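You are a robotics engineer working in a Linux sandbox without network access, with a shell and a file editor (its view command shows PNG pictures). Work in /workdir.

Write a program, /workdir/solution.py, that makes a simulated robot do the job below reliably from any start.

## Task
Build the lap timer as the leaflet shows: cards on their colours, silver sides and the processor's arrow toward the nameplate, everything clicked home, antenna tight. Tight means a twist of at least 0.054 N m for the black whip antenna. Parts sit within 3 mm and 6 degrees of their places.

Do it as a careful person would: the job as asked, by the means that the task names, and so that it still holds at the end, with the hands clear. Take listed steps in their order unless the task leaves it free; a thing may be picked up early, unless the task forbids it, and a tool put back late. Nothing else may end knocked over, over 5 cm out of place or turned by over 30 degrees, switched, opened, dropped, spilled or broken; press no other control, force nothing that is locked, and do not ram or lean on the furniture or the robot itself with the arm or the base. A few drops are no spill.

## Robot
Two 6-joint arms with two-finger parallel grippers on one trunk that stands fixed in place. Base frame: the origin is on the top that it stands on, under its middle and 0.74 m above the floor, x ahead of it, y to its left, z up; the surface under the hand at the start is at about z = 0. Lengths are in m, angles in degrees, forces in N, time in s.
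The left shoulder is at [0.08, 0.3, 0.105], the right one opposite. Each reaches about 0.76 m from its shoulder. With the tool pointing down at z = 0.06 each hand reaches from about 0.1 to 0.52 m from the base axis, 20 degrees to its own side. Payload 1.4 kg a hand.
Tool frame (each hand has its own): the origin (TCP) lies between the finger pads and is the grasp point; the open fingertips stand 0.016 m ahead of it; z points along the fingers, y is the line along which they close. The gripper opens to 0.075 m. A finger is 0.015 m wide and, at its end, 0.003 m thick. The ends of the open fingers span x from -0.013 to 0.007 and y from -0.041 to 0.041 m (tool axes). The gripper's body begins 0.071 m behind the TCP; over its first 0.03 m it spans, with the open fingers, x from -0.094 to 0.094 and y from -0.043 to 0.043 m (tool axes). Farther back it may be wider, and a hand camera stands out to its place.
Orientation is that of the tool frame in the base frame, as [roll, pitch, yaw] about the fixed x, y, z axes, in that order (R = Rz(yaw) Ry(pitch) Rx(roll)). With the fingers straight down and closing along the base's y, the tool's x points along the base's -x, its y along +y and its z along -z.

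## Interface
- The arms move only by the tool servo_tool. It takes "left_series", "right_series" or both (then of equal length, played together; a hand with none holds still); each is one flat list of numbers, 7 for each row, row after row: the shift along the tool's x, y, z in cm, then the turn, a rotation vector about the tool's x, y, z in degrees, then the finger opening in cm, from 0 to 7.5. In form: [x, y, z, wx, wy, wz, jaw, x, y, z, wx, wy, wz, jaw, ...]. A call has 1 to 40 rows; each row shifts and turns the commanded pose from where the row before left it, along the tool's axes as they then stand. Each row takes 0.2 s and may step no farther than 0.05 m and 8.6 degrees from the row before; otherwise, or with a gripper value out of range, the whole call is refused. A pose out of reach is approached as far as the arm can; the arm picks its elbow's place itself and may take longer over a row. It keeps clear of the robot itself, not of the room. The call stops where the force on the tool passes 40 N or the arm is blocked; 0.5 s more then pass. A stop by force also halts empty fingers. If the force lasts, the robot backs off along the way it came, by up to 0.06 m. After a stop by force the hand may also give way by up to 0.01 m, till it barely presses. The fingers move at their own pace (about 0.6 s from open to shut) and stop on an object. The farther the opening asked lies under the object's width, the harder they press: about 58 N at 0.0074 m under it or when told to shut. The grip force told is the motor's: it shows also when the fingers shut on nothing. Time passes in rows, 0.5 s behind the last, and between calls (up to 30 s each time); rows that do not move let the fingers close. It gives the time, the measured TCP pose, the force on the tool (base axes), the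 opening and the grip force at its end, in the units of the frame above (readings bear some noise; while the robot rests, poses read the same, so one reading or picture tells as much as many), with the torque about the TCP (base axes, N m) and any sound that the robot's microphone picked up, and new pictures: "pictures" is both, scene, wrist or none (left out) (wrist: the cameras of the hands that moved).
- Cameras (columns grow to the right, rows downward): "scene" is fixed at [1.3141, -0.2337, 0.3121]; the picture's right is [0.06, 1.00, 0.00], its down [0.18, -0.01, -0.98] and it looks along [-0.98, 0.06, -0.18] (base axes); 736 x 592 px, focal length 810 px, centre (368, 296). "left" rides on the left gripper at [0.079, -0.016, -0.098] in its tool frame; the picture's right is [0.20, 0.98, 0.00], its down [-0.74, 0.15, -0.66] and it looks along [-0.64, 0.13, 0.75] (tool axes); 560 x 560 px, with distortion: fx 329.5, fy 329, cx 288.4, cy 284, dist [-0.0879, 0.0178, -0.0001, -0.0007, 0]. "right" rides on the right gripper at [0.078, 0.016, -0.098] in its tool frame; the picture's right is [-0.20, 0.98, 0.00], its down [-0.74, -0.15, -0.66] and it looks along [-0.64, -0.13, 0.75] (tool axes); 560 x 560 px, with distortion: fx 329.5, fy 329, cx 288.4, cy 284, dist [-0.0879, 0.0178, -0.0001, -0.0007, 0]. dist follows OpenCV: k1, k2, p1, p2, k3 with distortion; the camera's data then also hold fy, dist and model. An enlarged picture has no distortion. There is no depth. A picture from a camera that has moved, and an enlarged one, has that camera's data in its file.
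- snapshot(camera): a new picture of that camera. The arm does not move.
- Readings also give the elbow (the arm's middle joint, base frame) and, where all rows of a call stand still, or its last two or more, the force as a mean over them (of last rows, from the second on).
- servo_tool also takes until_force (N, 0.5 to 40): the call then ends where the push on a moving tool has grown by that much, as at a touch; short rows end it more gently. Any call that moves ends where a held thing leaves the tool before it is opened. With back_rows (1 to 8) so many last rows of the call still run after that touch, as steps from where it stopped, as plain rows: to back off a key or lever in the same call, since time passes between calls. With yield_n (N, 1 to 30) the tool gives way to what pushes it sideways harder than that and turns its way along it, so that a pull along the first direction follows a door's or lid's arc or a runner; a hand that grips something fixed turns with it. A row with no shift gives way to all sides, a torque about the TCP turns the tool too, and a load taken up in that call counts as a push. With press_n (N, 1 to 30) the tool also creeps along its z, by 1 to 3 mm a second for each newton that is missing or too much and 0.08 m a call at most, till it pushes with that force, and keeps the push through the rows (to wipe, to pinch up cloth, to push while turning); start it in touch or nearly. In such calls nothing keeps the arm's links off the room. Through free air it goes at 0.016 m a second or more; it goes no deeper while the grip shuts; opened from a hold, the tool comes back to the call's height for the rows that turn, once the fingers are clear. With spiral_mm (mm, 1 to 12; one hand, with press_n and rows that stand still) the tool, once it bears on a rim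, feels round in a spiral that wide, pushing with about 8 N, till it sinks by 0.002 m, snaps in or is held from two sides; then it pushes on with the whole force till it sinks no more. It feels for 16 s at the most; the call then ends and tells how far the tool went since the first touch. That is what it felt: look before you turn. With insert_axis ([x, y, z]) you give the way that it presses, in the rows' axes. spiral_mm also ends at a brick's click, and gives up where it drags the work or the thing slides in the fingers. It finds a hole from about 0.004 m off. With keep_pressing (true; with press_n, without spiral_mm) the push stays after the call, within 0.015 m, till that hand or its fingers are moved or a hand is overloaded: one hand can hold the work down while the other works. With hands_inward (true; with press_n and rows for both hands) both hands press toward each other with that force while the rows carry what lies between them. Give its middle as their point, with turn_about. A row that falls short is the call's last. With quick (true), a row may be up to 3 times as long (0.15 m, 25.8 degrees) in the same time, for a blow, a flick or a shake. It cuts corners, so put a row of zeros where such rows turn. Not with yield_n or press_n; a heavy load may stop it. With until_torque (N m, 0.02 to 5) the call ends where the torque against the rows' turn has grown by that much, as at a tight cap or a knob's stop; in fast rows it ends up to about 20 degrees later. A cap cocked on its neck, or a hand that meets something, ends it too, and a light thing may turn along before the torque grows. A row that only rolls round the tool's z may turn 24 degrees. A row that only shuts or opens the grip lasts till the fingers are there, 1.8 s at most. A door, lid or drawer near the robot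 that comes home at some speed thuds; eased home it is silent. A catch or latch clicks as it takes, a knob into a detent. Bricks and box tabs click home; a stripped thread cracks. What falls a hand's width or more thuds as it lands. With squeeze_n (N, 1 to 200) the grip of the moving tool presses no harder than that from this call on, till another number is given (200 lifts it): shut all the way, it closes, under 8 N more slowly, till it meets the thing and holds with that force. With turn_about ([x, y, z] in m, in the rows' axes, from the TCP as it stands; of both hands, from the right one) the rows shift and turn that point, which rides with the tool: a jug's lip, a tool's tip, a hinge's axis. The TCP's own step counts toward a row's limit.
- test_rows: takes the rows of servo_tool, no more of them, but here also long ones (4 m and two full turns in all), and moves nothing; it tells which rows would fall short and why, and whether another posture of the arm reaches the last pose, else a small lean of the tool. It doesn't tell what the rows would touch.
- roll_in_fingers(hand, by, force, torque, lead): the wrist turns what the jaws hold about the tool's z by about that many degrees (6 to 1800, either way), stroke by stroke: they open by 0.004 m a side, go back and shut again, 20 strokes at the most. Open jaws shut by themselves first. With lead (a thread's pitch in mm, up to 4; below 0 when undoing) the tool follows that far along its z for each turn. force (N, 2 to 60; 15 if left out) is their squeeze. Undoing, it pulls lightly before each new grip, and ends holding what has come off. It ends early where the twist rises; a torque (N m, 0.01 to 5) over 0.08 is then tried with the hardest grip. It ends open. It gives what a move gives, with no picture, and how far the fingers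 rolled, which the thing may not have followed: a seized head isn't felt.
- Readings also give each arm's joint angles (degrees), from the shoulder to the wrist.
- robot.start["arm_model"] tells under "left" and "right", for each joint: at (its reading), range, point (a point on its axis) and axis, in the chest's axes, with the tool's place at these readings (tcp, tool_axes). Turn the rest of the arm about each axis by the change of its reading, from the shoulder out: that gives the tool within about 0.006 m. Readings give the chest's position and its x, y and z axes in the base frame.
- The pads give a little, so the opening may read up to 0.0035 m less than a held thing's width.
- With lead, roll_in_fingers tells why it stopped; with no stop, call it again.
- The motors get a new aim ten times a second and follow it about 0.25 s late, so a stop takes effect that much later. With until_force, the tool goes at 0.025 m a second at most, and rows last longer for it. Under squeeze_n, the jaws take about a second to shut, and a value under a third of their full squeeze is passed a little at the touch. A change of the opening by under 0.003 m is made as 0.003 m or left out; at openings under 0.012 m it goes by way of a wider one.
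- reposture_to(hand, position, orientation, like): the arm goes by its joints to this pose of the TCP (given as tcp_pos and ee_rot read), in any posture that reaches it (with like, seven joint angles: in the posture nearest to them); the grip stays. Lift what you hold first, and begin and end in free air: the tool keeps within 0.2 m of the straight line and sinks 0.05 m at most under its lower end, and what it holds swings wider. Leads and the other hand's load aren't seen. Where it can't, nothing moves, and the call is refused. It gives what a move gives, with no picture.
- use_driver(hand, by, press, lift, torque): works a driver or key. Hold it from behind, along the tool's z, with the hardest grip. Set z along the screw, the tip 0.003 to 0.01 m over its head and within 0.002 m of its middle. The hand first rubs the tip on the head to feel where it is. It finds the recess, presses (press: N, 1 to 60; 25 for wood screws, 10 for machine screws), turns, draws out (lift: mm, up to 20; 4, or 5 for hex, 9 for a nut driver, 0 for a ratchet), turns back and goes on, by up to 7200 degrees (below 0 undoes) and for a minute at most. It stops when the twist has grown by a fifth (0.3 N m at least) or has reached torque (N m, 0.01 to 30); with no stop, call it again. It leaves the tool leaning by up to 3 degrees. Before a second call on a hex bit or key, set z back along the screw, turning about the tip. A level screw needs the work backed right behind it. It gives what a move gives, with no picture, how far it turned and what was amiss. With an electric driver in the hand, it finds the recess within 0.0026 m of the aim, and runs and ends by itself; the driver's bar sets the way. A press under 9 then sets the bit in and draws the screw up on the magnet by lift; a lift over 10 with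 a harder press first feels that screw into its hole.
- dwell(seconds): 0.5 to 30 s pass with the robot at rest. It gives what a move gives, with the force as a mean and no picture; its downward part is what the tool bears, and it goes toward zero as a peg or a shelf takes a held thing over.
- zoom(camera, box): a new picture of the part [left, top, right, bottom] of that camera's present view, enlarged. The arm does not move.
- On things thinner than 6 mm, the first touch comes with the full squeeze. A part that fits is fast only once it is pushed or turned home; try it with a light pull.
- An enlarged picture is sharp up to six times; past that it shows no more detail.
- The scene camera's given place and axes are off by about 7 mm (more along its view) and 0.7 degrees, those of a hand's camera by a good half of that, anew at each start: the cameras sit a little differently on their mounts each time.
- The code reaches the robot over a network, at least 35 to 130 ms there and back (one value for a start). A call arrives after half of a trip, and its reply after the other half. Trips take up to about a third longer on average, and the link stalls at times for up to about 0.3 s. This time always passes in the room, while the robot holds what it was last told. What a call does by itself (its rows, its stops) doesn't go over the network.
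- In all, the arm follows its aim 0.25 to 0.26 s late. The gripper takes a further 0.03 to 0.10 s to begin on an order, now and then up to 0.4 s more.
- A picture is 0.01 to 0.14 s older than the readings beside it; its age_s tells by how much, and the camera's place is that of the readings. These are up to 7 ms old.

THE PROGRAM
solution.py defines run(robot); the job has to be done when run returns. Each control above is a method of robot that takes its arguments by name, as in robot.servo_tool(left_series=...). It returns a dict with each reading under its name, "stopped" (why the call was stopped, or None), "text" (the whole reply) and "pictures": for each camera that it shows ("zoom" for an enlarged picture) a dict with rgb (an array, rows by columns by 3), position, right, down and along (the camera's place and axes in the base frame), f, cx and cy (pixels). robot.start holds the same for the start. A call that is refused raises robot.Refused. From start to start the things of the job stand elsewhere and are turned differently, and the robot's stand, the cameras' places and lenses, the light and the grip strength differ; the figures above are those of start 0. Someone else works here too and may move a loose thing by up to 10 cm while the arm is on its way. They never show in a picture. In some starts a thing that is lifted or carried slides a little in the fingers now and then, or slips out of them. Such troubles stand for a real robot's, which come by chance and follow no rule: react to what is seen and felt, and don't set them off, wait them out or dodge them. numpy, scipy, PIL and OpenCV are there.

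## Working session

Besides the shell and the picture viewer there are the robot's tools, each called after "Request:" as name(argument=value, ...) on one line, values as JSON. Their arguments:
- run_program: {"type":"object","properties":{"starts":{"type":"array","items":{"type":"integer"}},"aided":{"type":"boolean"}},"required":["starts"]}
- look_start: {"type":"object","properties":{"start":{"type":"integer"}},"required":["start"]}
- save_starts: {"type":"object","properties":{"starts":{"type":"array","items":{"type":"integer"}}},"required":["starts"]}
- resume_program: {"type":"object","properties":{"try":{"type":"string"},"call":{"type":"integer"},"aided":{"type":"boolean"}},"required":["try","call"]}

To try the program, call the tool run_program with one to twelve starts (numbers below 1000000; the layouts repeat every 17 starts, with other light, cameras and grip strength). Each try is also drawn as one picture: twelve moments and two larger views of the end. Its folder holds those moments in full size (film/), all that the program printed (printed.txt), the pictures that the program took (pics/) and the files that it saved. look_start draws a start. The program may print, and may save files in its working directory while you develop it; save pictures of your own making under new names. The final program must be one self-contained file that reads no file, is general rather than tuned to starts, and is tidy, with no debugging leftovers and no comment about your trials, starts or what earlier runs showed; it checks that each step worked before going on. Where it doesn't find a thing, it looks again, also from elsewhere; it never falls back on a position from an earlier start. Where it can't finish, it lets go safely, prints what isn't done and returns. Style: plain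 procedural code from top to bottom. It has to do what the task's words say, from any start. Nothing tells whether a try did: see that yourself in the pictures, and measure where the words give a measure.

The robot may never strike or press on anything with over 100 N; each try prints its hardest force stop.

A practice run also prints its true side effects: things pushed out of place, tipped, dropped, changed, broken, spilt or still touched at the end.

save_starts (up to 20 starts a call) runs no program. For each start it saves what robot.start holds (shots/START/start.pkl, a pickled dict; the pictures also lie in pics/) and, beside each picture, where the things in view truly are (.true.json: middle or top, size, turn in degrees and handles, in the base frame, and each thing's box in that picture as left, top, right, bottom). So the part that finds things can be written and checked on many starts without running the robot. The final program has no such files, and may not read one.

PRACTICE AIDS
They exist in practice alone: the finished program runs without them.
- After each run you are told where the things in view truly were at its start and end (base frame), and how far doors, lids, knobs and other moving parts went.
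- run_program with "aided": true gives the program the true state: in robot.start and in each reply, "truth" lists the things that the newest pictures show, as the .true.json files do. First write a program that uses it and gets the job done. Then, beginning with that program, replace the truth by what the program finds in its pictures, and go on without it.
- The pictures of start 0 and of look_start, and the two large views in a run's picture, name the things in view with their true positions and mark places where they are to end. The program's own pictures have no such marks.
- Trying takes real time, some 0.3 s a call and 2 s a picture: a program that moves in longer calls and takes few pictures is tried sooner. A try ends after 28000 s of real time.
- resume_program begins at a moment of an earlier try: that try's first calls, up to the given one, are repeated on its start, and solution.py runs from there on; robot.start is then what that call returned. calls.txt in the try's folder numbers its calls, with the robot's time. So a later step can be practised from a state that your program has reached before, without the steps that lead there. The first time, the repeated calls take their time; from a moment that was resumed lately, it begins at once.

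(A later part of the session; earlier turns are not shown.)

```bash
cd /workdir/src; cat c_motion.py d_plan.py
```

```text
# --------------------------------------------------------------------------------------- moving

RISES = np.array([(0, -up - near, near, 0, 0, 0) for up, near in
                  ((0, 0), (6, 0), (13, 0), (24, 0), (4, 12), (13, 12), (6, 28), (20, 28))])


def carried(w):
    return next(iter(riders(w, 'hand')), None)


def send(w, rows, **options):
    """Plays rows; raises where the arm runs into something or the fingers lose what they hold."""
    for first in range(0, len(rows), 40):
        w.reply = w.robot.servo_tool(right_series=np.round(rows[first:first + 40], 4).ravel().tolist(), **options)
        move, w.reading = twist(inv(w.reading) @ read_pose(w.reply)), read_pose(w.reply)
        w.clicked |= 'snap' in w.reply.get('heard', '')
        w.drift = max(w.drift, min(1, w.drift + 4 * norm(move[:3]) + norm(move[3:]) / 60))
        if w.width and w.reply['right_finger_gap'] < 0.6 * w.width:
            name, w.width = carried(w), 0
            if name:
                assign(w, name, 'table', level(pose_of(w, name)))
                w.lost.add(name)
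            raise RuntimeError('the fingers have lost their hold')
        if w.reply['stopped'] and 'until_torque' not in options:
            raise RuntimeError(w.reply['stopped'])


def rows_along(w, path, step):
    """The rows that take the tool along some true poses, in steps of at most this length."""
    readings, rows = corrected(np.array(path), inv(w.error)), []
    for a, b in zip(readings, readings[1:]):
        move = twist(inv(a) @ b)
        count = 1 + int(max(norm(move[:3]) / step, norm(move[3:]) / min(8.3, 400 * step)))
        marks = [untwist(move * i / count) for i in range(count + 1)]
        rows += [[*twist(inv(c) @ d) * (100, 100, 100, 1, 1, 1), 100 * w.jaw] for c, d in zip(marks, marks[1:])]
    return rows


def line(w, T, step=0.012):
    send(w, rows_along(w, [tool_pose(w), T, T], step))


def stand_still(w, count, **options):
    send(w, [[0, 0, 0, 0, 0, 0, 100 * w.jaw]] * count, **options)


def set_jaw(w, opening):
    w.jaw = min(opening, 0.075)
    stand_still(w, 1)


def arm_balls(w, q):
    """Forearm, hand and load as balls, at the joint angles q."""
    tool = tool_at(q)
    balls = [forearm_balls(q), hand_balls(tool, w.jaw)]
    if carried(w):
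        points = grid(SHAPES[carried(w)], 0.03)
        balls.append(placed(tool @ w.local[carried(w)], np.c_[points, np.zeros(len(points))]))
    return np.concatenate(balls, -2)


def travel(w, T):
    """Goes to a pose through free air, rising and drawing in on the way as far as the things around ask."""
    start, goal = joints(tool_pose(w)), joints(T)
    routes = np.array([(start, start + a, goal + b, goal) for a in RISES for b in RISES])
    marks = np.r_[np.arange(0, 1, 1 / 6), np.arange(1, 2, 1 / 18), np.linspace(2, 3, 7)]
    blend = np.maximum(0, 1 - np.abs(marks[:, None] - np.arange(4)))
    balls = arm_balls(w, blend @ routes)
    gaps = np.minimum(clearance(balls, surroundings(w, carried(w)), 0.04), headroom(balls))
    lengths = norm(np.diff(balls[..., :3], axis=1), axis=-1).max(-1)
    toll = 1 + 60 * (1 - gaps / 0.04)**2 + 500 * (gaps < 0.005)
    best = np.argmin((lengths * (toll[:, 1:] + toll[:, :-1])).sum(1))
    if gaps[best, 6:].min() < min(0, gaps[best, 0]):
        raise RuntimeError('there is no free way for the hand')
    for a, b in zip(routes[best], routes[best, 1:]):
        if np.abs(b - a).max() > 0.5:
            a = joints(tool_pose(w))
            path = tool_at(np.linspace(a, b, 2 + int(np.abs(b - a).max() / (4 if carried(w) else 6))))
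            send(w, rows_along(w, path, 0.03 if carried(w) else 0.045))
    line(w, T)


def lower(w, T):
    """Sinks gently to a pose or onto what is in the way, and takes back what the arm could not follow."""
    line(w, T, 0.003)
    send(w, rows_along(w, [T, tool_pose(w)], 0.005))


def let_go(w):
    """Opens the fingers a little and draws them back."""
    w.width = 0
    set_jaw(w, max(w.jaw, w.reply['right_finger_gap'] + 0.014 * (w.jaw == 0)))
    line(w, within_reach(tool_pose(w) @ shift(z=-0.018)), 0.008)
    line(w, within_reach(shift(z=0.012) @ tool_pose(w) @ shift(z=-0.012)))


# ------------------------------------------------------------------------------------ searching

LOOKOUTS = np.array([shift(*SHOULDER[:2]) @ spin(Z, bearing) @ shift(out, 0, up) @ downward(0, lean)
                     for out, up, lean, bearings in ((0.2, 0.18, 14, (-25, 15, 50, 80)), (0.3, 0.27, 33, (70, 40, 10, -25)),
                                                     (0.25, 0.23, 22, (-45, -5, 30, 62)), (0.36, 0.3, 45, (55, 25, -5)),
                                                     (0.16, 0.16, 3, (-20, 20, 60)))
                     for bearing in bearings])
CELL, MAP_CORNER, MAP_SIZE = 0.005, np.array([-0.1, -0.8]), (220, 260)


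def in_sight(w, name):
    seen = apply(inv(tool_pose(w) @ w.mount) @ pose_of(w, name), corners(SHAPES[name])).mean(0)
    across, down = seen[:2] / max(seen[2], 1e-3)
    return abs(across) < 0.8 and -0.8 < down < min(0.4, abs(across) - 0.15)


def look_around(w):
    """Measures the large things in sight anew, and looks for those that are missing."""
    for name in FLAT[::-1]:
        if name not in w.lost and in_sight(w, name):
            look(w, name, 4 * MM)
    view = picture(w)
    for name in [name for name in SHAPES if name in w.lost]:
        view.camera = tool_pose(w) @ w.mount
        if find(w, name, view):
            w.lost.remove(name)
    return view


def search(w):
    """Looks for what is missing, first from near where it last was, then from everywhere else."""
    if not carried(w):
        w.jaw = 0
    last = next((pose_of(w, name) for name in w.lost if name in w.carrier), tool_pose(w))
    aims = apply(LOOKOUTS, np.array([(-0.04, 0, 0.19)]))[:, 0]
    for T in LOOKOUTS[np.argsort(norm(aims[:, :2] - last[:2, 3], axis=1))]:
        travel(w, T)
        look_around(w)
        if not w.lost:
            return
    raise LookupError('cannot find the ' + ', the '.join(sorted(w.lost)))


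def cells(points):
    return np.clip(np.round((points[..., :2] - MAP_CORNER) / CELL), 0, np.array(MAP_SIZE) - 1).astype(np.int32)


def room_map(solids, blocked):
    """For each cell of the table, the distance to the nearest solid or blocked cell; negative within them."""
    taken = blocked.astype(np.uint8)
    for s in solids:
        cv2.fillConvexPoly(taken, cv2.convexHull(cells(s.points)[:, ::-1].copy()), 1)
    return CELL * (ndimage.distance_transform_edt(taken == 0) - ndimage.distance_transform_edt(taken))


def room(distances, poses, name):
    """How far a thing at each of these poses keeps from everything in a room map."""
    points = grid(SHAPES[name], 0.025)
    if name == 'base':
        points = points[points[:, 2] == 0]
    index = cells(apply(poses, points))
    return distances[index[..., 0], index[..., 1]].min(-1)


def survey(w):
    """Finds all things, and marks where the table ends or something unknown lies on it."""
    w.jaw, views = 0, []
    for T in LOOKOUTS[:8]:
        travel(w, T)
        views.append(look_around(w))
    if w.lost:
        search(w)
    points = np.c_[np.indices(MAP_SIZE).reshape(2, -1).T * CELL + MAP_CORNER, np.zeros(np.prod(MAP_SIZE))]
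    bare = np.zeros(len(points), bool)
    for view in views:
        view.camera = corrected(view.reading, w.error) @ w.mount
        seen = apply(inv(view.camera), points)
        pixels = project(view, seen)
        inside = np.flatnonzero((seen[:, 2] > 0.05) & ((pixels > 0) & (pixels < len(view.rgb) - 1)).all(1))
        inside = inside[cast(view, backdrop(view, surroundings(w)), pixels[inside])[0] < 0]
        column, row = pixels[inside].astype(int).T
        bare[inside] |= view.maps['light'][row, column] > -0.5
    apart = room_map(surroundings(w), np.zeros(MAP_SIZE)) > 0.02
    w.blocked = ndimage.binary_opening(~bare.reshape(MAP_SIZE) & apart, np.ones((4, 4)))


def inspect(w, name):
    """Measures a thing, after what carries it; raises if it is not there."""
    on_table = w.carrier[name] == 'table'
    if w.carrier[name] in FLAT:
        inspect(w, w.carrier[name])
    if not look(w, name, 5 * MM if on_table else 1.5 * MM) and not look(w, name, 15 * MM if on_table else 6 * MM):
        w.lost.add(name)
        raise RuntimeError(f'the {name} is not where it was')


# ------------------------------------------------------------------------------------- planning

UPRIGHT = 10  # the hand presses parts home leaning by no more than this


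def lean_of(T):
    return 180 - slant(T)


def rate(w, name, poses, tools, openings, host='table', rise=0.0):
    """Scores from 0 (impossible) to 1 for holding a thing at some poses with some grasps, and raising it from there."""
    T = poses @ tools
    score = np.clip(np.minimum(slack(T) - 4, slack(shift(z=rise) @ T)) / 8, 0, 1) * (lean_of(T) < 75)
    viable = score > 0
    openings = np.broadcast_to(np.minimum(openings, 0.075), score.shape)[viable]
    approach = [T[viable] @ shift(z=-back) for back in (0, 0.02, 0.045)]
    balls = np.concatenate([forearm_balls(joints(approach[-1])), *(hand_balls(at, openings) for at in approach)], -2)
    near = np.minimum(headroom(balls), clearance(balls, surroundings(w, name), 0.005))
    far = clearance(balls, surroundings(w, name, host), 0.02)
    score[viable] *= np.clip(np.minimum((near - 0.5 * MM) / 0.004, far / 0.02), 0, 1)
    return score * (1 - lean_of(T) / 150)


def varied(w, scores):
    """Shuffles scores the more, the more often the present part has given trouble, so that other ways get tried."""
    return scores * w.random.uniform(size=scores.shape[-1])**(max(0, w.troubles - 1) / 4)


def fits_around(w, name, tools, openings):
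    """Which grasps keep the open fingers clear of the thing itself."""
    return clearance(hand_balls(tools, np.minimum(openings, 0.075)), assembly(w, name), 0.005) > MM


def taking_scores(w, name):
    p = PARTS[name]
    return (rate(w, name, pose_of(w, name), p.grasps, p.widths + p.spare, w.carrier[name], 0.012)
            * fits_around(w, name, p.grasps, p.widths + p.spare))


def seating_scores(w, name, tools, widths):
    """How well each grasp puts a part into the base, for each way in which it may sit there."""
    p = PARTS[name]
    seats = (pose_of(w, 'base') @ p.seats)[:, None]
    scores = rate(w, name, seats, tools, widths + 0.014, 'base', 0.045 if name == 'cover' else 0.015)
    return scores * (lean_of(tools) <= p.lean)


def loose_parts(w):
    return [name for name in riders(w, 'table') if name in PARTS]


def stops(w, name):
    """Free places on the table where a part could be set down for a new grip, and how roomy each is."""
    count, rests = 6000, PARTS[name].rests
    out = w.random.uniform(0.2, 0.6, count)
    poses = (shift(*SHOULDER[:2]) @ spin(Z, w.random.uniform(-40, 70, count)) @ shift(out)
             @ spin(Z, w.random.uniform(0, 360, count)) @ rests[w.random.integers(len(rests), size=count)])
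    poses = shift(z=-apply(poses, corners(SHAPES[name]))[..., 2].min(-1)) @ poses
    space = room(room_map(surroundings(w, name) + w.lane, w.blocked), poses, name)
    scores = np.interp(space, (0.008, 0.035, 0.08), (0, 0.8, 1)) * np.clip(1 - 2 * (out - 0.4), 0, 1)
    for other in set(loose_parts(w)) - {name}:
        scores *= np.interp(norm((poses - pose_of(w, other))[:, :2, 3], axis=1), (0.08, 0.18), (0.3, 1))
    best = np.argsort(-scores, kind='stable')[:200]
    return poses[best], scores[best]


def plan_move(w, name, to_base):
    """Chooses a grasp on a part, and where to take it: into the base, or to a stop on the way there.

    Returns the grasp, the part's width in it, the thing that is to carry the part, and its pose on that.
    """
    p = PARTS[name]
    if carried(w):
        tools, widths = np.r_[p.grasps, [inv(w.local[name])]], np.r_[p.widths, w.width]
        taking = np.arange(len(tools)) == len(p.grasps)
    else:
        tools, widths, taking = p.grasps, p.widths, varied(w, taking_scores(w, name))
    upright = np.where(lean_of(tools) <= UPRIGHT, 1, 0.6)
    goals, scores = [('base', seat) for seat in p.seats], seating_scores(w, name, tools, widths) * upright * to_base
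    if (scores * taking).max() < 0.35 * taking.max():
        poses, space = stops(w, name)
        at_stop = rate(w, name, poses[:, None], tools, widths + p.spare, rise=0.012) * space[:, None]
        regrip = at_stop * fits_around(w, name, tools, widths + p.spare)
        worth = scores.max(0) if to_base else upright * (lean_of(tools) <= p.lean)
        for _ in range(3):
            onward = at_stop * 0.5 * (regrip * worth).max(1, keepdims=True)
            worth = np.maximum(worth, onward.max(0))
        goals, scores = goals + [('table', T) for T in poses], np.r_[scores, onward]
        if name in STANDS and carried(w):
            stand, x, z = STANDS[name]
            back = rate(w, name, pose_of(w, stand) @ shift(x * MM, 0, z * MM), tools, widths + 0.014, stand)
            goals, scores = goals + [(stand, shift(x * MM, 0, z * MM))], np.r_[scores, [0.1 * back]]
    goal, grasp = np.unravel_index(np.argmax(scores * taking), scores.shape)
    if not scores[goal, grasp] * taking[grasp] > 0:
        raise RuntimeError(f'no way to move the {name}')
    return tools[grasp], widths[grasp], *goals[goal]


def screwing_poses(base):
    """The tool's poses along one stroke that turns the antenna."""
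    hold = base @ PARTS['antenna'].seats[0] @ shift(z=0.067)
    return shift(*hold[:3, 3]) @ downward(polar(hold)[1]) @ spin(Z, np.arange(-96, 97, 8))


def without(w, *names):
    """A copy of what is known, to try things out in, with some parts left out."""
    carrier = {name: carrier for name, carrier in w.carrier.items() if name not in names}
    return SimpleNamespace(**{**vars(w), 'carrier': carrier, 'local': dict(w.local)})


def hindrance(w, name):
    """The loose part that keeps the hand from taking this one, if there is any."""
    score = taking_scores(w, name).max()
    for other in loose_parts(w):
        if other != name and score < 0.3 and taking_scores(without(w, other), name).max() > 2 * score + 0.1:
            return other
    return None


def offers(w, names):
    """For the parts to be put in, the scores of the grasps by which they can be taken off their stands."""
    trial, taking = without(w, *loose_parts(w), carried(w)), {}
    for name in names:
        taking[name] = np.zeros(len(PARTS[name].grasps))
        if w.carrier[name] in ('card stand', 'parts stand'):
            taking[name] = taking_scores(trial, name) * np.maximum(0, 1 - lean_of(PARTS[name].grasps) / 60)
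            del trial.carrier[name]
    return taking


def ease_of_work(w, taking, base):
    """From 0 to 1, how well the hardest of the parts on offer could be put in with the base at this pose."""
    trial, ease = without(w, *loose_parts(w), carried(w)), 1
    trial.local['base'] = base
    for name in taking:
        p = PARTS[name]
        scores = seating_scores(trial, name, p.grasps, p.widths).max(0)
        trial.carrier[name], trial.local[name] = 'base', p.seats[0]
        ease = min(ease, scores[lean_of(p.grasps) <= UPRIGHT].max())
        if taking[name].max() > 0:
            ease = min(ease, (scores * taking[name]).max() / taking[name].max())
        if name == 'antenna':
            ease = min(ease, rate(trial, name, np.eye(4), screwing_poses(base), 0.04, 'base').min())
        if ease < 0.1:
            break
    return ease


def plan_slide(w, names):
    """The cheapest way for the base over the table to a place where the parts named can be put in."""
    start = pose_of(w, 'base')
    shape = (41, 41, 24)
    i, j, k = np.indices(shape).reshape(3, -1)
    first = np.ravel_multi_index((28, 24, 0), shape)
    poses = shift(0.02 * (i - i[first]), 0.02 * (j - j[first])) @ start @ spin(Z, 15 * k)
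    firm = room(room_map(surroundings(w, 'base', *loose_parts(w)), w.blocked), poses, 'base')
    toll = 1 + 30 * np.clip(1 - firm / 0.035, 0, 1)**2 + 1000 * (firm < 0.008) + 200 * np.maximum(0, polar(poses)[0] - 0.52)
    for name in loose_parts(w):
        toll += 8 * (room(room_map(moved(pose_of(w, name), SHAPES[name]), np.zeros(MAP_SIZE)), poses, 'base') < 0.025)
    graph = sparse.csr_matrix((len(poses), len(poses)))
    for di, dj, dk in ((1, 0, 0), (0, 1, 0), (1, 1, 0), (1, -1, 0), (0, 0, 1)):
        here = np.flatnonzero((i + di < shape[0]) & (j + dj < shape[1]) & (j + dj >= 0))
        there = np.ravel_multi_index((i[here] + di, j[here] + dj, k[here] + dk), shape, mode='wrap')
        graph += sparse.csr_matrix((0.01 * norm([di, dj, 1.5 * dk]) * (toll[here] + toll[there]), (here, there)), graph.shape)
    cost, previous = dijkstra(graph, directed=False, indices=first, return_predecessors=True)
    cost += 0.05 * toll
    for name in names:
        out, bearing = polar(poses @ PARTS[name].seats[0])
        cost += np.where((out > 0.2) & (out < (0.35 if name in ('cover', 'antenna') else 0.39)) & (bearing > -35), 0, np.inf)
    taking, node, least = offers(w, names), None, np.inf
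    for candidate in np.argsort(cost)[:300]:
        if cost[candidate] >= least:
            break
        ease = ease_of_work(w, taking, poses[candidate])
        total = cost[candidate] + 3 * max(0, 0.85 - ease) + 10 * max(0, 0.5 - ease)
        if ease > 0.1 and total < least:
            node, least, w.ease = candidate, total, min(ease, 0.55)
    if node is None:
        raise RuntimeError('no place for the base within reach')
    nodes = [node]
    while nodes[-1] != first:
        nodes.append(previous[nodes[-1]])
    return poses[nodes[::-1]]


def slide_merits(w, path):
    """The merit of each grasp on the base for sliding it up to each pose of a path."""
    pinches = np.c_[(BASE_GRASPS @ shift(z=0.012))[:, :3, 3], np.zeros(len(BASE_GRASPS))]
    usable = clearance(pinches[:, None], assembly(w, 'base'), 0.01) < MM
    usable &= fits_around(w, 'base', BASE_GRASPS, BASE_WIDTHS + 0.016)
    scores = np.minimum.accumulate(rate(w, 'base', path[:, None], BASE_GRASPS, BASE_WIDTHS + 0.016) * usable)
    return np.arange(len(path))[:, None] * scores**0.7 * (1 - 4 * norm(pinches[:, :2], axis=1))
```

```bash
cd /workdir/src; cat e_steps.py; cat dbg.py
```

```text
# ---------------------------------------------------------------------------------------- steps

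def around(T, radius):
    """The corners of a level square about a pose."""
    return T[:3, 3] + radius * np.array(list(product((-1, 1), (-1, 1), (0,))))


def close_in(w, name, grasp, width, focus=None):
    """Centres the open fingers on a thing by sight, and shuts them."""
    for attempt in range(5):
        line(w, pose_of(w, name) @ grasp, 0.008)
        if not look(w, name, focus=focus):
            inspect(w, name)
        miss = np.abs(twist(inv(pose_of(w, name) @ grasp) @ tool_pose(w)))
        if miss[Y] < 0.8 * MM and miss[:3].max() < 1.5 * MM and miss[3:].max() < 2:
            break
    else:
        if miss[:3].max() > 2.5 * MM:
            raise RuntimeError(f'cannot centre the fingers on the {name}')
    set_jaw(w, 0)
    if not width - 0.004 < w.reply['right_finger_gap'] < width + 0.003:
        raise RuntimeError(f'the fingers have not closed on the {name} as they should')
    w.width = width


def grip(w, name, grasp, width, spare):
    w.jaw = min(width + spare, 0.075)
    travel(w, within_reach(pose_of(w, name) @ grasp @ shift(z=-0.045)))
    inspect(w, name)
    if not rate(w, name, pose_of(w, name), grasp[None], w.jaw, w.carrier[name])[0] > 0:
        raise RuntimeError(f'the {name} needs another grasp')
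    line(w, within_reach(pose_of(w, name) @ grasp @ shift(z=-0.022)))
    focus = around(grasp @ shift(z=0.012), 0.04) if name == 'base' else None
    if not look(w, name, focus=focus):
        inspect(w, name)
    close_in(w, name, grasp, width, focus)


def measure_load(w):
    """Measures how the carried part sits in the fingers."""
    if not any(look(w, carried(w), doubt) for doubt in (1.5 * MM, 5 * MM, 12 * MM)):
        raise RuntimeError(f'cannot see how the {carried(w)} sits in the fingers')


def lift(w, name):
    T = pose_of(w, name)
    assign(w, name, 'hand', T)
    line(w, within_reach(shift(z=0.016) @ tool_pose(w)), 0.004)
    line(w, within_reach(shift(z=0.04 if name == 'cover' and T[2, 3] > 0.01 else 0.015) @ tool_pose(w)), 0.008)
    measure_load(w)


def put(w, name, host, seat):
    """Sets the carried part down on the table, or into a socket of the host, without pushing it home."""
    def hand_for(height):
        return shift(z=height) @ pose_of(w, host) @ seat @ inv(w.local[name])

    travel(w, within_reach(hand_for(0.03 if host == 'table' else 0.057)))
    if host == 'table':
        measure_load(w)
        line(w, hand_for(0.01), 0.006)
        lower(w, hand_for(-0.008))
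    else:
        inspect(w, host)
        measure_load(w)
        if slack(hand_for(0)) < 2:
            raise RuntimeError(f'the {name} cannot go in with this grasp')
        entry = PARTS[name].entry
        for height in (0.035, *(entry + np.array([10, 5, 4, 3, 2.5, 2.5, 2.5]) * MM)):
            line(w, within_reach(hand_for(height)), 0.008)
            sight = np.r_[apply(pose_of(w, host), around(seat, 0.09 if name == 'cover' else 0.04)),
                          apply(pose_of(w, name), corners(SHAPES[name]))]
            view = picture(w, sight, 0.005)
            if not measure(w, view, host, 1 * MM):
                inspect(w, host)
            if not measure(w, view, name, 1.5 * MM):
                measure_load(w)
            miss = np.abs(twist(inv(pose_of(w, host) @ seat) @ pose_of(w, name)))
            if miss[:2].max() < 0.5 * MM and miss[Z] < entry + 0.006 and miss[3:].max() < 1.3:
                break
        else:
            if miss[:2].max() > 1.2 * MM:
                raise RuntimeError(f'cannot line the {name} up')
        w.clicked = False
        lower(w, hand_for(entry - 0.004))
    assign(w, name, host, pose_of(w, host) @ seat if host == 'table' else pose_of(w, name))
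    if host != 'base' or name == 'antenna' or lean_of(inv(pose_of(w, 'base')) @ tool_pose(w)) > UPRIGHT + 2:
        let_go(w)
        inspect(w, name)


def pull_cover(w):
    """Draws the cover nearer with the shut fingertips on its top, where it is too far off for a grip."""
    def touch():
        cover = pose_of(w, 'cover')
        outward = shift(*cover[:2, 3], 0.0525) @ spin(Z, polar(cover)[1])
        options = np.array([outward @ shift(-near) @ downward(0, lean) @ spin(Z, roll) @ shift(z=-0.016)
                            for near in np.arange(0.018, 0.06, 0.004) for lean in range(56, 75, 3) for roll in (90, -90)])
        tips = apply(inv(cover) @ options, np.array([(0, 0, 0.016)]))[:, 0]
        balls = hand_balls(shift(z=0.005) @ options, 0)
        free = (np.abs(tips[:, :2]) < (0.068, 0.037)).all(1) & (np.abs(tips[:, :2]) > (0.039, 0.018)).any(1)
        free &= (clearance(balls, surroundings(w), 0.01) > MM) & (headroom(balls) > 0.008)
        best = np.argmax(np.where(free, np.minimum(slack(options), 6), -90))
        if not free[best] or slack(options[best]) < -11:
            raise RuntimeError('the cover is out of reach')
        return options[best]

    def pressing(T):
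        q, tip = joints(T), shift(z=0.016)
        lever = (tool_at(q + 0.01 * np.eye(6)) @ tip - tool_at(q) @ tip)[:, 2, 3] / np.radians(0.01)
        return tool_at(q - np.degrees(3.0 * lever / (80, 80, 80, 8, 8, 8)))

    w.jaw = 0
    travel(w, shift(z=0.025) @ touch() @ shift(z=-0.03))
    inspect(w, 'cover')
    line(w, shift(z=0.014) @ touch())
    inspect(w, 'cover')
    start = touch()
    line(w, shift(z=0.006) @ start, 0.005)
    inward = spin(Z, polar(start)[1]) @ (-0.06, 0, 0, 0)
    path = shift(*np.linspace((0, 0, 0), inward[:3], 7).T) @ start
    send(w, rows_along(w, [tool_pose(w), *map(pressing, path), path[-1], shift(z=0.03) @ path[-1]], 0.006))
    assign(w, 'cover', 'table', shift(*0.7 * inward[:3]) @ pose_of(w, 'cover'))
    if not look(w, 'cover', 0.02):
        inspect(w, 'cover')


def move_part(w, name, to_base):
    """Takes a part one stage farther: into the base or, where that is not possible yet, to a better place."""
    if not carried(w):
        if hindrance(w, name):
            name, to_base = hindrance(w, name), False
        if name == 'cover' and taking_scores(w, name).max() < 0.25 and polar(pose_of(w, name))[0] > 0.58:
            pull_cover(w)
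            return
        grasp, width, _, _ = plan_move(w, name, to_base)
        grip(w, name, grasp, width, PARTS[name].spare)
        lift(w, name)
    put(w, name, *plan_move(w, name, to_base)[2:])


def slide_base(w, path):
    """Slides the base along as much of a path as one grip on it allows."""
    merit = varied(w, slide_merits(w, path))
    last, best = np.unravel_index(np.argmax(merit), merit.shape)
    if not merit[last, best] > 0:
        raise RuntimeError('no grip on the base lets it be slid')
    grasp = BASE_GRASPS[best]
    grip(w, 'base', grasp, BASE_WIDTHS[best], 0.016)
    if norm((pose_of(w, 'base') - path[0])[:3, 3]) > 0.025:
        raise RuntimeError('the base has been moved')
    hold = inv(pose_of(w, 'base')) @ tool_pose(w)
    start, commanded = tool_pose(w), tool_pose(w)
    try:
        for T in [*path[1:last + 1], path[last]]:
            commanded = commanded @ inv(tool_pose(w)) @ T @ hold
            line(w, T @ hold, 0.008)
    finally:
        assign(w, 'base', 'table', level(tool_pose(w) @ inv(hold)))
    send(w, rows_along(w, [commanded, tool_pose(w)], 0.008))
    let_go(w)
    if not look(w, 'base', 0.015):
        inspect(w, 'base')


def bring_base(w, names):
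    """One move toward having the base where the hand can work on it from above: clears its way, or slides it."""
    path = plan_slide(w, names)
    if len(path) == 1:
        return
    w.lane = [s for T in path for s in moved(T, [block((0, 0), (210, 100), (0, 15), 'hidden')])]
    if not slide_merits(w, path).max() > 0:
        w.lane += moved(path[0], [cone((0, 0), (280, 280), (0, 15), 'hidden')])
    lane = room_map(w.lane, np.zeros(MAP_SIZE))
    in_way = [name for name in loose_parts(w) if room(lane, pose_of(w, name), name) < 0.012]
    if in_way:
        move_part(w, min(in_way, key=lambda name: polar(pose_of(w, name))[0]), False)
    else:
        slide_base(w, path)
    w.lane = []


def nearest_seat(w, name):
    return min(PARTS[name].seats, key=lambda seat: norm(twist(inv(seat) @ w.local[name])[3:]))


def off_seat(w, name):
    """How a part on the base differs from sitting home: sideways, in height, and in angle."""
    miss = np.abs(twist(inv(nearest_seat(w, name)) @ w.local[name]))
    return norm(miss[:2]), miss[Z], miss[3:5 if name == 'antenna' else 6].max()


def sits_home(w, name):
    """Tells by sight whether a part sits in its place."""
    w.local[name] = nearest_seat(w, name)
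    inspect(w, name)
    sideways, height, angle = off_seat(w, name)
    home = sideways < 2.5 * MM and height < 2 * MM and angle < 5
    if home:
        w.local[name] = nearest_seat(w, name)
    return home


def press_home(w, name):
    """Pushes a part that stands in its socket until it clicks; tells whether it then sits right."""
    p = PARTS[name]
    if not w.width:
        best = np.argmax(taking_scores(w, name) * np.where(lean_of(p.grasps) <= UPRIGHT, 1, 0.01))
        grip(w, name, p.grasps[best], p.widths[best], p.spare)
    down = (-tool_pose(w)[2, :3]).round(3).tolist()
    for force in (4, 10, 16, 22, 28):
        if not w.clicked:
            stand_still(w, 8, press_n=force, insert_axis=down)
    stand_still(w, 8, press_n=1, insert_axis=down)
    if not w.clicked:
        lift(w, name)
        raise RuntimeError(f'the {name} has not clicked')
    let_go(w)
    return sits_home(w, name)


def screw_home(w):
    """Turns the antenna stroke by stroke until it twice refuses to go on; tells whether it then sits right."""
    w.jaw = 0.04
    travel(w, within_reach(shift(z=0.05) @ screwing_poses(pose_of(w, 'base'))[0]))
    inspect(w, 'antenna')
    w.local['antenna'] = shift(z=1.5 * MM) @ nearest_seat(w, 'antenna')
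    sight = np.r_[around(w.local['antenna'], 0.045), apply(w.local['antenna'], corners(SHAPES['antenna']))]
    stalls = 0
    for stroke in range(14):
        base = pose_of(w, 'base')
        close_in(w, 'base', inv(base) @ screwing_poses(base)[0], PARTS['antenna'].widths[0], sight)
        poses = screwing_poses(pose_of(w, 'base'))
        send(w, rows_along(w, tool_pose(w) @ inv(poses[0]) @ poses, 0.03), until_torque=0.15)
        stalls = stalls + 1 if w.reply['stopped'] else 0
        w.width = 0
        set_jaw(w, 0.04)
        if stalls == 2:
            break
        rolled = (heading(poses[0]) - heading(tool_pose(w)) + 20) % 360 - 20
        send(w, rows_along(w, [tool_pose(w), *poses[:max(1, int(rolled / 8))][::-1]], 0.03))
    home = sits_home(w, 'antenna')
    line(w, within_reach(shift(z=0.06) @ tool_pose(w)))
    return home and stalls == 2


def back_off(w):
    """Gets the hand free after a step has gone wrong."""
    try:
        if tool_pose(w)[2, 3] > 0.15:
            return
        if carried(w):
            line(w, within_reach(shift(z=0.02) @ tool_pose(w)), 0.006)
        else:
            let_go(w)
    except (RuntimeError, w.robot.Refused) as trouble:
        print('while backing off:', trouble)


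def install(w, names):
    """Gets the first of the parts named home, one move at a time, as things then stand; tells whether it is."""
    name, w.troubles = names[0], 0
    for _ in range(30):
        try:
            if w.lost:
                search(w)
            elif carried(w):
                move_part(w, carried(w), carried(w) == name and not w.lane)
            elif not w.width and ease_of_work(w, offers(w, names), pose_of(w, 'base')) < w.ease * (0.4 if riders(w, 'base') else 0.75):
                bring_base(w, names)
            elif w.carrier[name] != 'base' or off_seat(w, name)[0] > 3 * MM or off_seat(w, name)[2] > 15:
                move_part(w, name, True)
            elif screw_home(w) if name == 'antenna' else press_home(w, name):
                return True
        except (RuntimeError, w.robot.Refused) as trouble:
            print(f'{name}: {trouble}')
            back_off(w)
            w.troubles += 1
            if w.troubles == 10:
                break
    return False


def withdraw(w):
    """Sets down whatever is still in the fingers and takes the hand away from the work."""
    for _ in range(3):
        try:
            if carried(w):
                move_part(w, carried(w), False)
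            travel(w, LOOKOUTS[0])
            return
        except (RuntimeError, w.robot.Refused) as trouble:
            print('while withdrawing:', trouble)
            back_off(w)


def run(robot):
    lens = robot.start['pictures']['right']
    w = SimpleNamespace(
        robot=robot, reply=robot.start, random=np.random.default_rng(0), lens=lens, white=table_colour(lens['rgb']),
        reading=read_pose(robot.start), first_reading=read_pose(robot.start), clicked=False,
        mount=inv(read_pose(robot.start)) @ camera_pose(lens),  # the camera's pose on the tool
        error=np.eye(4), drift=2.0,  # the error of the arm's readings, and how unsure that is
        jaw=0.075, width=0,  # the opening asked of the fingers, and the width of what they hold
        carrier={name: stand for name, (stand, _, _) in STANDS.items()},  # what each thing rests on
        local={name: shift(x * MM, 0, z * MM) for name, (_, x, z) in STANDS.items()},  # and its pose on that
        lost=set(SHAPES) - set(STANDS), blocked=np.zeros(MAP_SIZE), lane=[], ease=0.55, troubles=0)
    remaining = list(PARTS)
    try:
        set_jaw(w, 0.075)
        calibrate(w)
        survey(w)
        while remaining and install(w, remaining):
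            print(f'The {remaining.pop(0)} is home.')
    except (LookupError, RuntimeError, robot.Refused) as trouble:
        print(trouble)
    withdraw(w)
    print('Not done: ' + ', '.join(remaining) if remaining else 'The lap timer is built.')


# ======================================================================== debugging tail
import pickle, time, os, sys, traceback, builtins
np.set_printoptions(precision=1, suppress=True, linewidth=220)
D = SimpleNamespace(n=0, depth=0, log=open('log.txt', 'w', buffering=1), view=None, fits=[], w=None, truth={}, names=None, k=0, sub=0)
os.makedirs('st', exist_ok=True)
TN = {'base': 'timer base', 'card stand': 'receiver stand', 'parts stand': 'small parts stand', 'leaflet': 'leaflet',
      'processor': 'purple processor board', 'cover': 'clear cover', 'log stick': 'orange log stick', 'antenna': 'black whip antenna',
      **{c + ' card': c + ' receiver card' for c in SLOTS}}
def L(*a):
    builtins.print('  ' * D.depth + ' '.join(map(str, a)), file=D.log)
def print(*a):
    L('PRINT', *a); builtins.print(f'[{D.n}]', *a)
def tw(T):
    return twist(T) * (1000, 1000, 1000, 1, 1, 1)
def pp(T):
    return f"({T[0,3]*1000:.0f},{T[1,3]*1000:.0f},{T[2,3]*1000:.0f} h{heading(T):.0f} s{slant(T):.0f})"
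class Proxy:
    def __init__(s, r):
        s.r, s.start, s.Refused = r, r.start, r.Refused
    def __getattr__(s, name):
        def call(**k):
            D.n += 1; D.sub = 0
            try:
                r = getattr(s.r, name)(**k)
            except s.Refused as e:
                L(f'#{D.n} {name} REFUSED {e}'); raise
            if 'truth' in r:
                t = r['truth']
                D.truth.update(t if isinstance(t, dict) else {x['name']: x for x in t})
            if name == 'servo_tool':
                rows = np.array(k['right_series']).reshape(-1, 7)
                o = {a: b for a, b in k.items() if a != 'right_series'}
                L(f"#{D.n} t{r['time_s']:.0f} {len(rows)}r {rows[:,:6].sum(0)*(10,10,10,1,1,1)} j{rows[-1,6]*10:.0f} {o or ''} -> {pp(read_pose(r))} g{r['right_finger_gap']*1000:.1f} F{np.array(r['right_contact_force'])} Mz{r['right_wrist_torque'][2]:.2f} sl{slack(read_pose(r)):.0f}",
                  r.get('heard') or '', r['stopped'] or '')
            return r
        return call
def traced(name, show=lambda *a, **k: '', top=False):
    f = globals()[name]
    def g(w, *a, **k):
        D.w = w
        if top and D.depth == 0 and D.names:
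            pickle.dump((snapshot(w), D.names, D.truth), open(f's{D.n}.pkl', 'wb'))
        L(f'>{name}', show(w, *a, **k), f'@{D.n}' if top else ''); D.depth += 1; t0 = time.process_time()
        try:
            return f(w, *a, **k)
        except Exception as e:
            if not isinstance(e, (RuntimeError, LookupError)) or isinstance(e, (KeyError, IndexError)):
                L(traceback.format_exc())
            raise
        finally:
            D.depth -= 1
            if name.startswith('plan') and time.process_time() - t0 > 2: L(f'  cpu {time.process_time() - t0:.1f}')
    globals()[name] = g
_fit = fit
def fit(view, T, solids, others, expected, leeway):
    r = _fit(view, T, solids, others, expected, leeway)
    D.fits.append((view, T, solids, others, expected, leeway, *r))
    return r
def overlay(tag):
    if not D.fits: return
    view, T, solids, others, expected, lee, seen, q = max(D.fits, key=lambda f: f[-1])
    im = np.clip(view.rgb, 0, 255).astype(np.uint8)[..., ::-1].copy()
    for P, col in ((expected, (255, 128, 0)), (seen, (0, 0, 255))):
        e = outline(view, P, solids, others, 7)
        if P is seen and len(e.points):
            off, sh = edge_offsets(view, e, 3); ok = sh & (np.abs(off) < 1.5)
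        for i, p in enumerate(e.pixels):
            cv2.circle(im, tuple((p * 16).astype(int)), 14, (0, 255, 0) if P is seen and ok[i] else col, -1, cv2.LINE_AA, 4)
    cv2.putText(im, f'{D.n} {tag} {q:.2f}', (4, 18), 0, 0.6, (255, 0, 255), 2)
    D.sub += 1
    cv2.imwrite(f"v{D.n:04d}_{tag.replace(' ', '')}{D.sub if D.sub > 1 else ''}.jpg", im, [1, 85])
def raw(view):
    return dict(rgb=np.clip(view.rgb, 0, 255).astype(np.uint8), f=view.f, centre=view.centre, reading=view.reading, camera=view.camera)
def vs_truth(w, name):
    t = D.truth.get(TN[name])
    if not t: return ''
    T = pose_of(w, name); ref = 'base' if name != 'base' and 'base' in w.carrier and w.carrier[name] in ('base', 'hand') else None
    pts = corners(SHAPES[name]); c = apply(T, (pts.min(0) + pts.max(0))[None] / 2)[0]
    if ref and TN[ref] in D.truth:
        b = D.truth[TN[ref]]; B = shift(*b['centre'][:2]) @ spin(Z, b['yaw'])
        tc = apply(inv(B), np.array([t['centre']]))[0]; c = apply(inv(pose_of(w, ref)), c[None])[0]
        return f"| inbase est {c*1000} true {tc*1000} yaw {heading(inv(pose_of(w, ref)) @ T):.1f}/{(t['yaw']-b['yaw']+180)%360-180:.1f} tilt {slant(T):.1f}/{t['tilt']}"
    return f"| err {(c - t['centre'])*1000} yaw {(heading(T)-t['yaw']+180)%360-180:.1f} tilt {slant(T):.1f}/{t['tilt']}"
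_measure = measure
def snapshot(w):
    state = {x: y for x, y in vars(w).items() if x != 'robot'}
    state['reply'] = {x: y for x, y in state['reply'].items() if x not in ('pictures', 'truth', 'text')}
    state['lens'] = {**w.lens, 'rgb': np.zeros((560, 1, 1), np.uint8)}; state['blocked'] = w.blocked.astype(bool)
    return state
def measure(w, view, name, doubt):
    D.fits = []; before = inv(tool_pose(w)) @ pose_of(w, name); drift = w.drift
    pickle.dump(({**snapshot(w), 'blocked': None, 'lane': []}, name, doubt, D.truth), open(f"st/{D.n}_{name}.pkl", 'wb'))
    ok = _measure(w, view, name, doubt)
    L(f"#{D.n} look {name} d{doubt*1000:.0f} dr{drift:.2f} q", *(f'{f[-1]:.2f}' for f in D.fits), 'OK' if ok else 'FAIL',
      tw(inv(before) @ inv(tool_pose(w)) @ pose_of(w, name)), vs_truth(w, name))
    overlay(name)
    return ok
_find = find
def find(w, name, overview):
    D.fits = []; pickle.dump(({**snapshot(w), 'blocked': None, 'lane': []}, name, None, D.truth), open(f"st/{D.n}_f{name}.pkl", 'wb'))
    ok = _find(w, name, overview)
    if D.fits:
        L(f"#{D.n} find {name} q", *(f'{f[-1]:.2f}' for f in D.fits), f'FOUND {pp(pose_of(w, name))} {vs_truth(w, name)}' if ok else '')
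        overlay('f' + name)
    return ok
_calibrate = calibrate
def calibrate(w):
    D.fits = []; m = w.mount; _calibrate(w); overlay('cal'); L('calibrate', D.fits[-1][-1], tw(w.mount @ inv(m)))
_plan_move = plan_move
def plan_move(w, name, to_base):
    r = _plan_move(w, name, to_base)
    L(f'grasp {r[0][:3,3]*1000} lean {lean_of(r[0]):.0f} z{r[0][:3,2]*10} w{r[1]*1000:.0f} -> {r[2]} {pp(r[3])}')
    return r
_plan_slide = plan_slide
def plan_slide(w, names):
    r = _plan_slide(w, names); L('slide', len(r), pp(r[0]), pp(r[-1])); return r
_survey = survey
def survey(w):
    _survey(w)
    L('error', tw(w.error), 'blocked', w.blocked.sum())
    cv2.imwrite('map.png', np.dstack([w.blocked * 255, (room_map(surroundings(w), np.zeros(MAP_SIZE)) < 0) * 255, 0 * w.blocked]).astype(np.uint8)[::-1, ::-1])
_install = install
def install(w, names):
    D.names = list(names)
    if STOP and STOP(w, names): raise LookupError('debug stop')
    return _install(w, names)
for n_ in ('search', 'move_part', 'bring_base', 'screw_home', 'press_home'):
    traced(n_, lambda w, *a: a if a and isinstance(a[0], str) else '', True)
for n_ in ('survey', 'pull_cover', 'slide_base', 'back_off', 'withdraw', 'let_go', 'plan_slide'):
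    traced(n_)
for n_ in ('grip', 'close_in', 'lift', 'put', 'plan_move'):
    traced(n_, lambda w, *a: a[0])
traced('travel', lambda w, T: pp(T))
STOP, RESUME = None, None
_run = run
def run(robot):
    robot = Proxy(robot); t0 = time.process_time()
    if not RESUME:
        _run(robot)
    else:
        state, remaining, D.truth = pickle.load(open(f'/workdir/runs/{RESUME[0]}/s{RESUME[1]}.pkl', 'rb'))
        w = SimpleNamespace(**state, robot=robot); D.n = RESUME[1]; w.reply = {**w.reply, **robot.start}
        try:
            while remaining and install(w, remaining):
                print(f'The {remaining.pop(0)} is home.')
        except LookupError as e:
            print(e)
        withdraw(w)
    builtins.print(f'calls {D.n} cpu {time.process_time() - t0:.0f}')
```

```bash
cd /workdir/src; sed -n 322,361p a_geometry.py; sed -n 1,92p b_vision.py
```

```text
def corrected(T, error):
    link = unrolled(T)
    return link @ error @ inv(link) @ T


def tool_pose(w):
    """Where the tool truly is, as far as the pictures have shown."""
    return corrected(w.reading, w.error)


def pose_of(w, name):
    if name == 'table':
        return np.eye(4)
    if name == 'hand':
        return tool_pose(w)
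    return pose_of(w, w.carrier[name]) @ w.local[name]


def assign(w, name, carrier, T):
    w.carrier[name], w.local[name] = carrier, inv(pose_of(w, carrier)) @ T


def riders(w, name):
    return [other for other, carrier in w.carrier.items() if carrier == name]


def assembly(w, name):
    """A thing with all that it carries, in its own frame."""
    return SHAPES[name] + [s for rider in riders(w, name) for s in moved(w.local[rider], SHAPES[rider])]


def surroundings(w, *left_out):
    """All that has been found, but for the things named and what they carry."""
    names = [name for name, carrier in w.carrier.items()
             if name not in left_out and carrier not in left_out and (carrier in w.carrier or carrier not in FLAT)]
    return (MAST_AND_SHOULDER + moved(read_pose(w.reply, 'left'), IDLE_HAND)
            + [s for name in names for s in moved(pose_of(w, name), SHAPES[name])])


# --------------------------------------------------------------------------------------- seeing

HUES = {'red': (-2, 13, 0.22), 'orange': (19, 10, 0.3), 'yellow': (47, 14, 0.25), 'green': (130, 28, 0.17),
        'teal': (184, 16, 0.2), 'blue': (220, 15, 0.27), 'purple': (270, 24, 0.22)}  # hue, its leeway, saturation
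GREYS = {'black': 0, 'dark': 0.5, 'grey': 2, 'white': 3, 'table': 3}
GOOD_FIT = 0.45


def camera_pose(shot):
    return untwist(twist(frame(shot['position'], np.transpose([shot['right'], shot['down'], shot['along']]))))


def table_colour(rgb):
    pixels = rgb[::4, ::4].reshape(-1, 3).astype(float)
    bright = pixels.mean(1)
    return np.median(pixels[(np.ptp(pixels, axis=1) < 0.3 * bright) & (bright > 0.7 * np.percentile(bright, 97))], 0)


def picture(w, points=None, margin=0.0):
    """A picture of some points with a margin around them, or of all in view, with a map for each colour.

    'shade' is the map of light once more, for edges of which either side may be the lighter one.
    """
    lens = w.lens
    size = lens['rgb'].shape[0]
    middle, half = np.full(2, size / 2), size / 2
    if points is not None:
        seen = apply(inv(tool_pose(w) @ w.mount), points)
        rays = np.clip(seen[:, :2] / np.maximum(seen[:, 2:], 0.02), -1.1, 1.1)
        r2 = (rays**2).sum(1, keepdims=True)
        pixels = rays * (1 + lens['dist'][0] * r2 + lens['dist'][1] * r2**2) * lens['f'] + (lens['cx'], lens['cy'])
        pixels = np.clip(pixels, 0, size)
        half = np.clip(np.ptp(pixels, axis=0).max() / 2 + 4 + margin / norm(seen.mean(0)) * lens['f'], size / 12, half)
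        middle = np.clip((pixels.min(0) + pixels.max(0)) / 2, half, size - half)
    shot = w.robot.zoom(camera='right', box=[int(edge) for edge in (*(middle - half), *(middle + half))])['pictures']['zoom']
    w.reading = camera_pose(shot) @ inv(camera_pose(lens)) @ w.first_reading
    rgb = cv2.GaussianBlur((shot['rgb'] * w.white.mean() / w.white).astype(np.float32), (0, 0), 0.7)
    hue = cv2.cvtColor(rgb, cv2.COLOR_RGB2HSV)[..., 0]
    saturation = np.ptp(rgb, axis=2) / (rgb.max(2) + 20)
    maps = {name: np.clip((saturation - least) / 0.1 + 0.5, 0, 1)
            * np.clip((leeway - np.abs((hue - centre + 180) % 360 - 180)) / 5 + 0.5, 0, 1)
            for name, (centre, leeway, least) in HUES.items()}
    maps['light'] = maps['shade'] = np.log((rgb.mean(2) + 10) / np.float32(w.white.mean() + 10))
    return SimpleNamespace(rgb=rgb, maps=maps, f=shot['f'], centre=np.array([shot['cx'], shot['cy']]),
                           reading=w.reading, camera=tool_pose(w) @ w.mount,
                           hand=moved(inv(w.mount), hand_shape(w.reply['right_finger_gap'])))


def project(view, points):
    return points[..., :2] / points[..., 2:] * view.f + view.centre


def sight_lines(view, pixels):
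    return np.c_[(pixels - view.centre) / view.f, np.ones(len(pixels))]


def sample(image, pixels):
    return cv2.remap(image, pixels.astype(np.float32), None, cv2.INTER_LINEAR, borderMode=cv2.BORDER_REPLICATE)


def cast(view, scene, pixels):
    """Which solid of a scene, given in the camera's frame, shows at each pixel (-1: none), and how far off."""
    rays = sight_lines(view, pixels)
    hit, depth = np.full(len(rays), -1), np.full(len(rays), np.inf)
    for index, s in enumerate(scene):
        along = rays @ s.planes[:, :3].T
        crossing = -s.planes[:, 3] / np.where(along == 0, 1e-12, along)
        enter, leave = np.where(along < 0, crossing, 0).max(1), np.where(along >= 0, crossing, np.inf).min(1)
        nearer = (enter < leave) & (enter < depth)
        hit[nearer], depth[nearer] = index, enter[nearer]
    return hit, depth


def backdrop(view, solids):
    """The hand and those of the solids that come into a picture, in the camera's frame."""
    edge = sight_lines(view, np.array([(0, 0), view.rgb.shape[1::-1]]))[:, :2]

    def in_view(p):
        return ((p[:, :2] > edge[0] * p[:, 2:]).any(0) & (p[:, :2] < edge[1] * p[:, 2:]).any(0)).all()

    return [s for s in view.hand + moved(inv(view.camera), solids) if in_view(s.points)]


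def contrast(inside, outside):
    """The map in which the edge between two paints shows, and by what factor the step is to be taken."""
    if inside in HUES and inside != outside:
        return inside, 1
    if outside in HUES and inside != outside:
        return outside, -1
    if inside in GREYS and outside in GREYS:
        return 'light', 2 * np.sign(GREYS[inside] - GREYS[outside])
    return 'shade', 2 * (outside != 'hidden')
```

```bash
cd /workdir/src; cat t_plan.py; cat /tmp/tl.py; cat ../build.sh; cat fitall.sh; ls ../runs | tail -20
```

```text
"""kinematic mock: whole flow with perfect sight. usage: t_plan.py v|q layout..."""
import pickle,sys,time,json,glob,numpy as np,traceback
import main as m
from types import SimpleNamespace as NS
from scipy.spatial.transform import Rotation
np.set_printoptions(precision=1,suppress=True,linewidth=200)
NAMES={'base':'timer base','card stand':'receiver stand','parts stand':'small parts stand','leaflet':'leaflet','processor':'purple processor board','cover':'clear cover'}
def pp(T): return f"({T[0,3]*1000:.0f},{T[1,3]*1000:.0f},{T[2,3]*1000:.0f} h{m.heading(T):.0f} s{m.slant(T):.0f} r{m.polar(T)[0]*1000:.0f})"
O={k:getattr(m,k) for k in dir(m) if callable(getattr(m,k))}
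def world(n):
    w,t=pickle.load(open(f'/workdir/pics/w{n}.pkl','rb'))
    w.error=np.eye(4); w.lost=set(); w.reading=m.read_pose(w.reply); w.clicked=False; w.ease=0.55; w.troubles=0
    for k,v in NAMES.items():
        old=w.local.get(k); pts=m.corners(m.SHAPES[k]); c=(pts.min(0)+pts.max(0))/2
        T=m.spin(2,t[v]['yaw'])
        if t[v]['tilt']>2 and old is not None and n!=5: T=m.frame((0,0,0),old[:3,:3])
        T=m.shift(*t[v]['centre'][:2]-m.apply(T,c[None])[0,:2],-m.apply(T,pts)[:,2].min())@T
        w.carrier[k]='table'; w.local[k]=T
    return w
def test(n,verbose):
    w=world(n); S=NS(cmd=m.read_pose(w.reply),width=0,strokes=0,calls=0,rows=0,pics=0,worst=(1,''),ctx='',minslack=(99,''))
    class Refused(Exception): pass
    def servo_tool(right_series,**o):
        rows=np.array(right_series).reshape(-1,7); S.calls+=1; S.rows+=len(rows)
        for r in rows:
            assert np.linalg.norm(r[:3])<=5 and np.linalg.norm(r[3:6])<=(24 if abs(r[3])+abs(r[4])+np.linalg.norm(r[:3])<1e-3 else 8.6),r
            S.cmd=S.cmd@m.untwist(r[:6]*(.01,.01,.01,1,1,1))
            sl=m.slack(S.cmd)
            if sl<S.minslack[0]: S.minslack=(round(float(sl),1),S.ctx)
        T=m.tool_at(np.clip(m.joints(S.cmd),m.LOWEST,m.HIGHEST)); S.cmd=T
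        S.strokes+='until_torque' in o
        return {**w.reply,'right_tcp_pos':T[:3,3],'right_ee_rot':Rotation.from_matrix(T[:3,:3]).as_euler('xyz',degrees=True),'right_finger_gap':max(rows[-1,6]/100,S.width if rows[-1,6]==0 else 0),
           'heard':'snap' if o.get('press_n',0)>9 else '','stopped':'torque' if 'until_torque' in o and S.strokes>3 else None}
    w.robot=NS(servo_tool=servo_tool,Refused=Refused)
    def look(w,name,doubt=0,focus=None):
        S.pics+=1
        if name=='antenna' and w.carrier[name]=='base': w.local[name]=m.PARTS[name].seats[0]
        return True
    m.look=look; m.picture=lambda *a:None; m.measure=lambda *a:True
    def close_in(w,name,grasp,width,focus=None): S.width=width; return O['close_in'](w,name,grasp,width,focus)
    def let_go(w): S.width=0; return O['let_go'](w)
    m.close_in=close_in; m.let_go=let_go
    ev=[]
    def E(s):
        ev.append(s)
        if verbose: print('   ',s)
    def put(w,name,host,seat):
        S.ctx='put '+name; g=np.linalg.inv(w.local[name])
        E(f"put {name} lean{m.lean_of(g):.0f} w{w.width*1000:.0f} {host}"+(pp(seat) if host=='table' else '')); return O['put'](w,name,host,seat)
    def grip(w,name,grasp,*a):
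        S.ctx='grip '+name
        if verbose: E(f"grip {name} {grasp[:3,3]*1000} lean{m.lean_of(m.pose_of(w,name)@grasp):.0f} at {pp(m.pose_of(w,name))}")
        return O['grip'](w,name,grasp,*a)
    def slide_base(w,path):
        O['slide_base'](w,path); E(f"slide {len(path)} {pp(path[0])}->{pp(m.pose_of(w,'base'))} goal {pp(path[-1])}")
    def pull_cover(w):
        S.ctx='pull'; O['pull_cover'](w); E('pull '+pp(m.pose_of(w,'cover')))
    m.put=put; m.grip=grip; m.slide_base=slide_base; m.pull_cover=pull_cover; m.print=lambda *a:E('!!'+' '.join(map(str,a)))
    t0=time.time(); rem=list(m.PARTS)
    try:
        while rem and m.install(w,rem): rem.pop(0)
        m.withdraw(w)
    except Exception: traceback.print_exc()
    print(n,'left',rem,'%.0fs'%(time.time()-t0),'calls',S.calls,'rows',S.rows,'pics',S.pics,'slack',S.minslack)
    if not verbose: print('    '+'; '.join(e for e in ev if not (e.startswith('put') and e.endswith('base') and int(e.split('lean')[1].split()[0])<=10)))
if __name__=='__main__':
    for i in map(int,sys.argv[2:]): test(i,sys.argv[1]=='v')
import sys; sys.path.insert(0,'/workdir/src')
import t_plan as t, main as m, numpy as np
for n in (0,1,2,3,4,5,6,7,8,9,10,11,12,13,15,16):
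    w=t.world(n); w=m.without(w,'processor','cover')
    for name in m.PARTS:
        if name in ('processor','cover'): continue
        p=m.PARTS[name]; s=m.taking_scores(w,name)
        signed=np.degrees(np.arcsin(p.grasps[:,2,0]))   # camera side higher (+) or lower (-)
        ok=(s>0.05)&(m.lean_of(p.grasps)<70)
        if s[m.lean_of(p.grasps)<5].max()<0.6:
            print(n,name,'r%.0f b%.0f'%(m.polar(m.pose_of(w,name))[0]*1000,m.polar(m.pose_of(w,name))[1]),' '.join(f"w{p.widths[i]*1000:.0f}/{signed[i]:.0f}:{s[i]:.2f}" for i in np.flatnonzero(ok)[np.argsort(np.abs(signed[ok]),kind='stable')][:10]))
        del w.carrier[name]
#!/bin/bash
# build.sh [tail.py]  -> solution.py
cd /workdir/src; cat a_geometry.py b_vision.py c_motion.py d_plan.py e_steps.py > /workdir/src/main.py
cp /workdir/src/main.py /workdir/solution.py
for t in "$@"; do cat /workdir/src/$t >> /workdir/solution.py; done
python3 -c "import ast;ast.parse(open('/workdir/solution.py').read())"; wc -l /workdir/solution.py
#!/bin/bash
# fitall.sh tag run...
cd /workdir/src; t=$1; shift; rm -f /tmp/fit_${t}_*; printf '%s\n' "$@" | OMP_NUM_THREADS=1 xargs -P2 -I{} python3 t_fit.py all /tmp/fit_${t}_{}.pkl {}
020_start23
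020_start24
020_start25
021_start26
021_start27
021_start28
021_start29
021_start30
021_start32
021_start33
022_start0
023_start0
024_start0
025_start1
025_start2
025_start3
025_start4
025_start5
025_start6
026_start11
```

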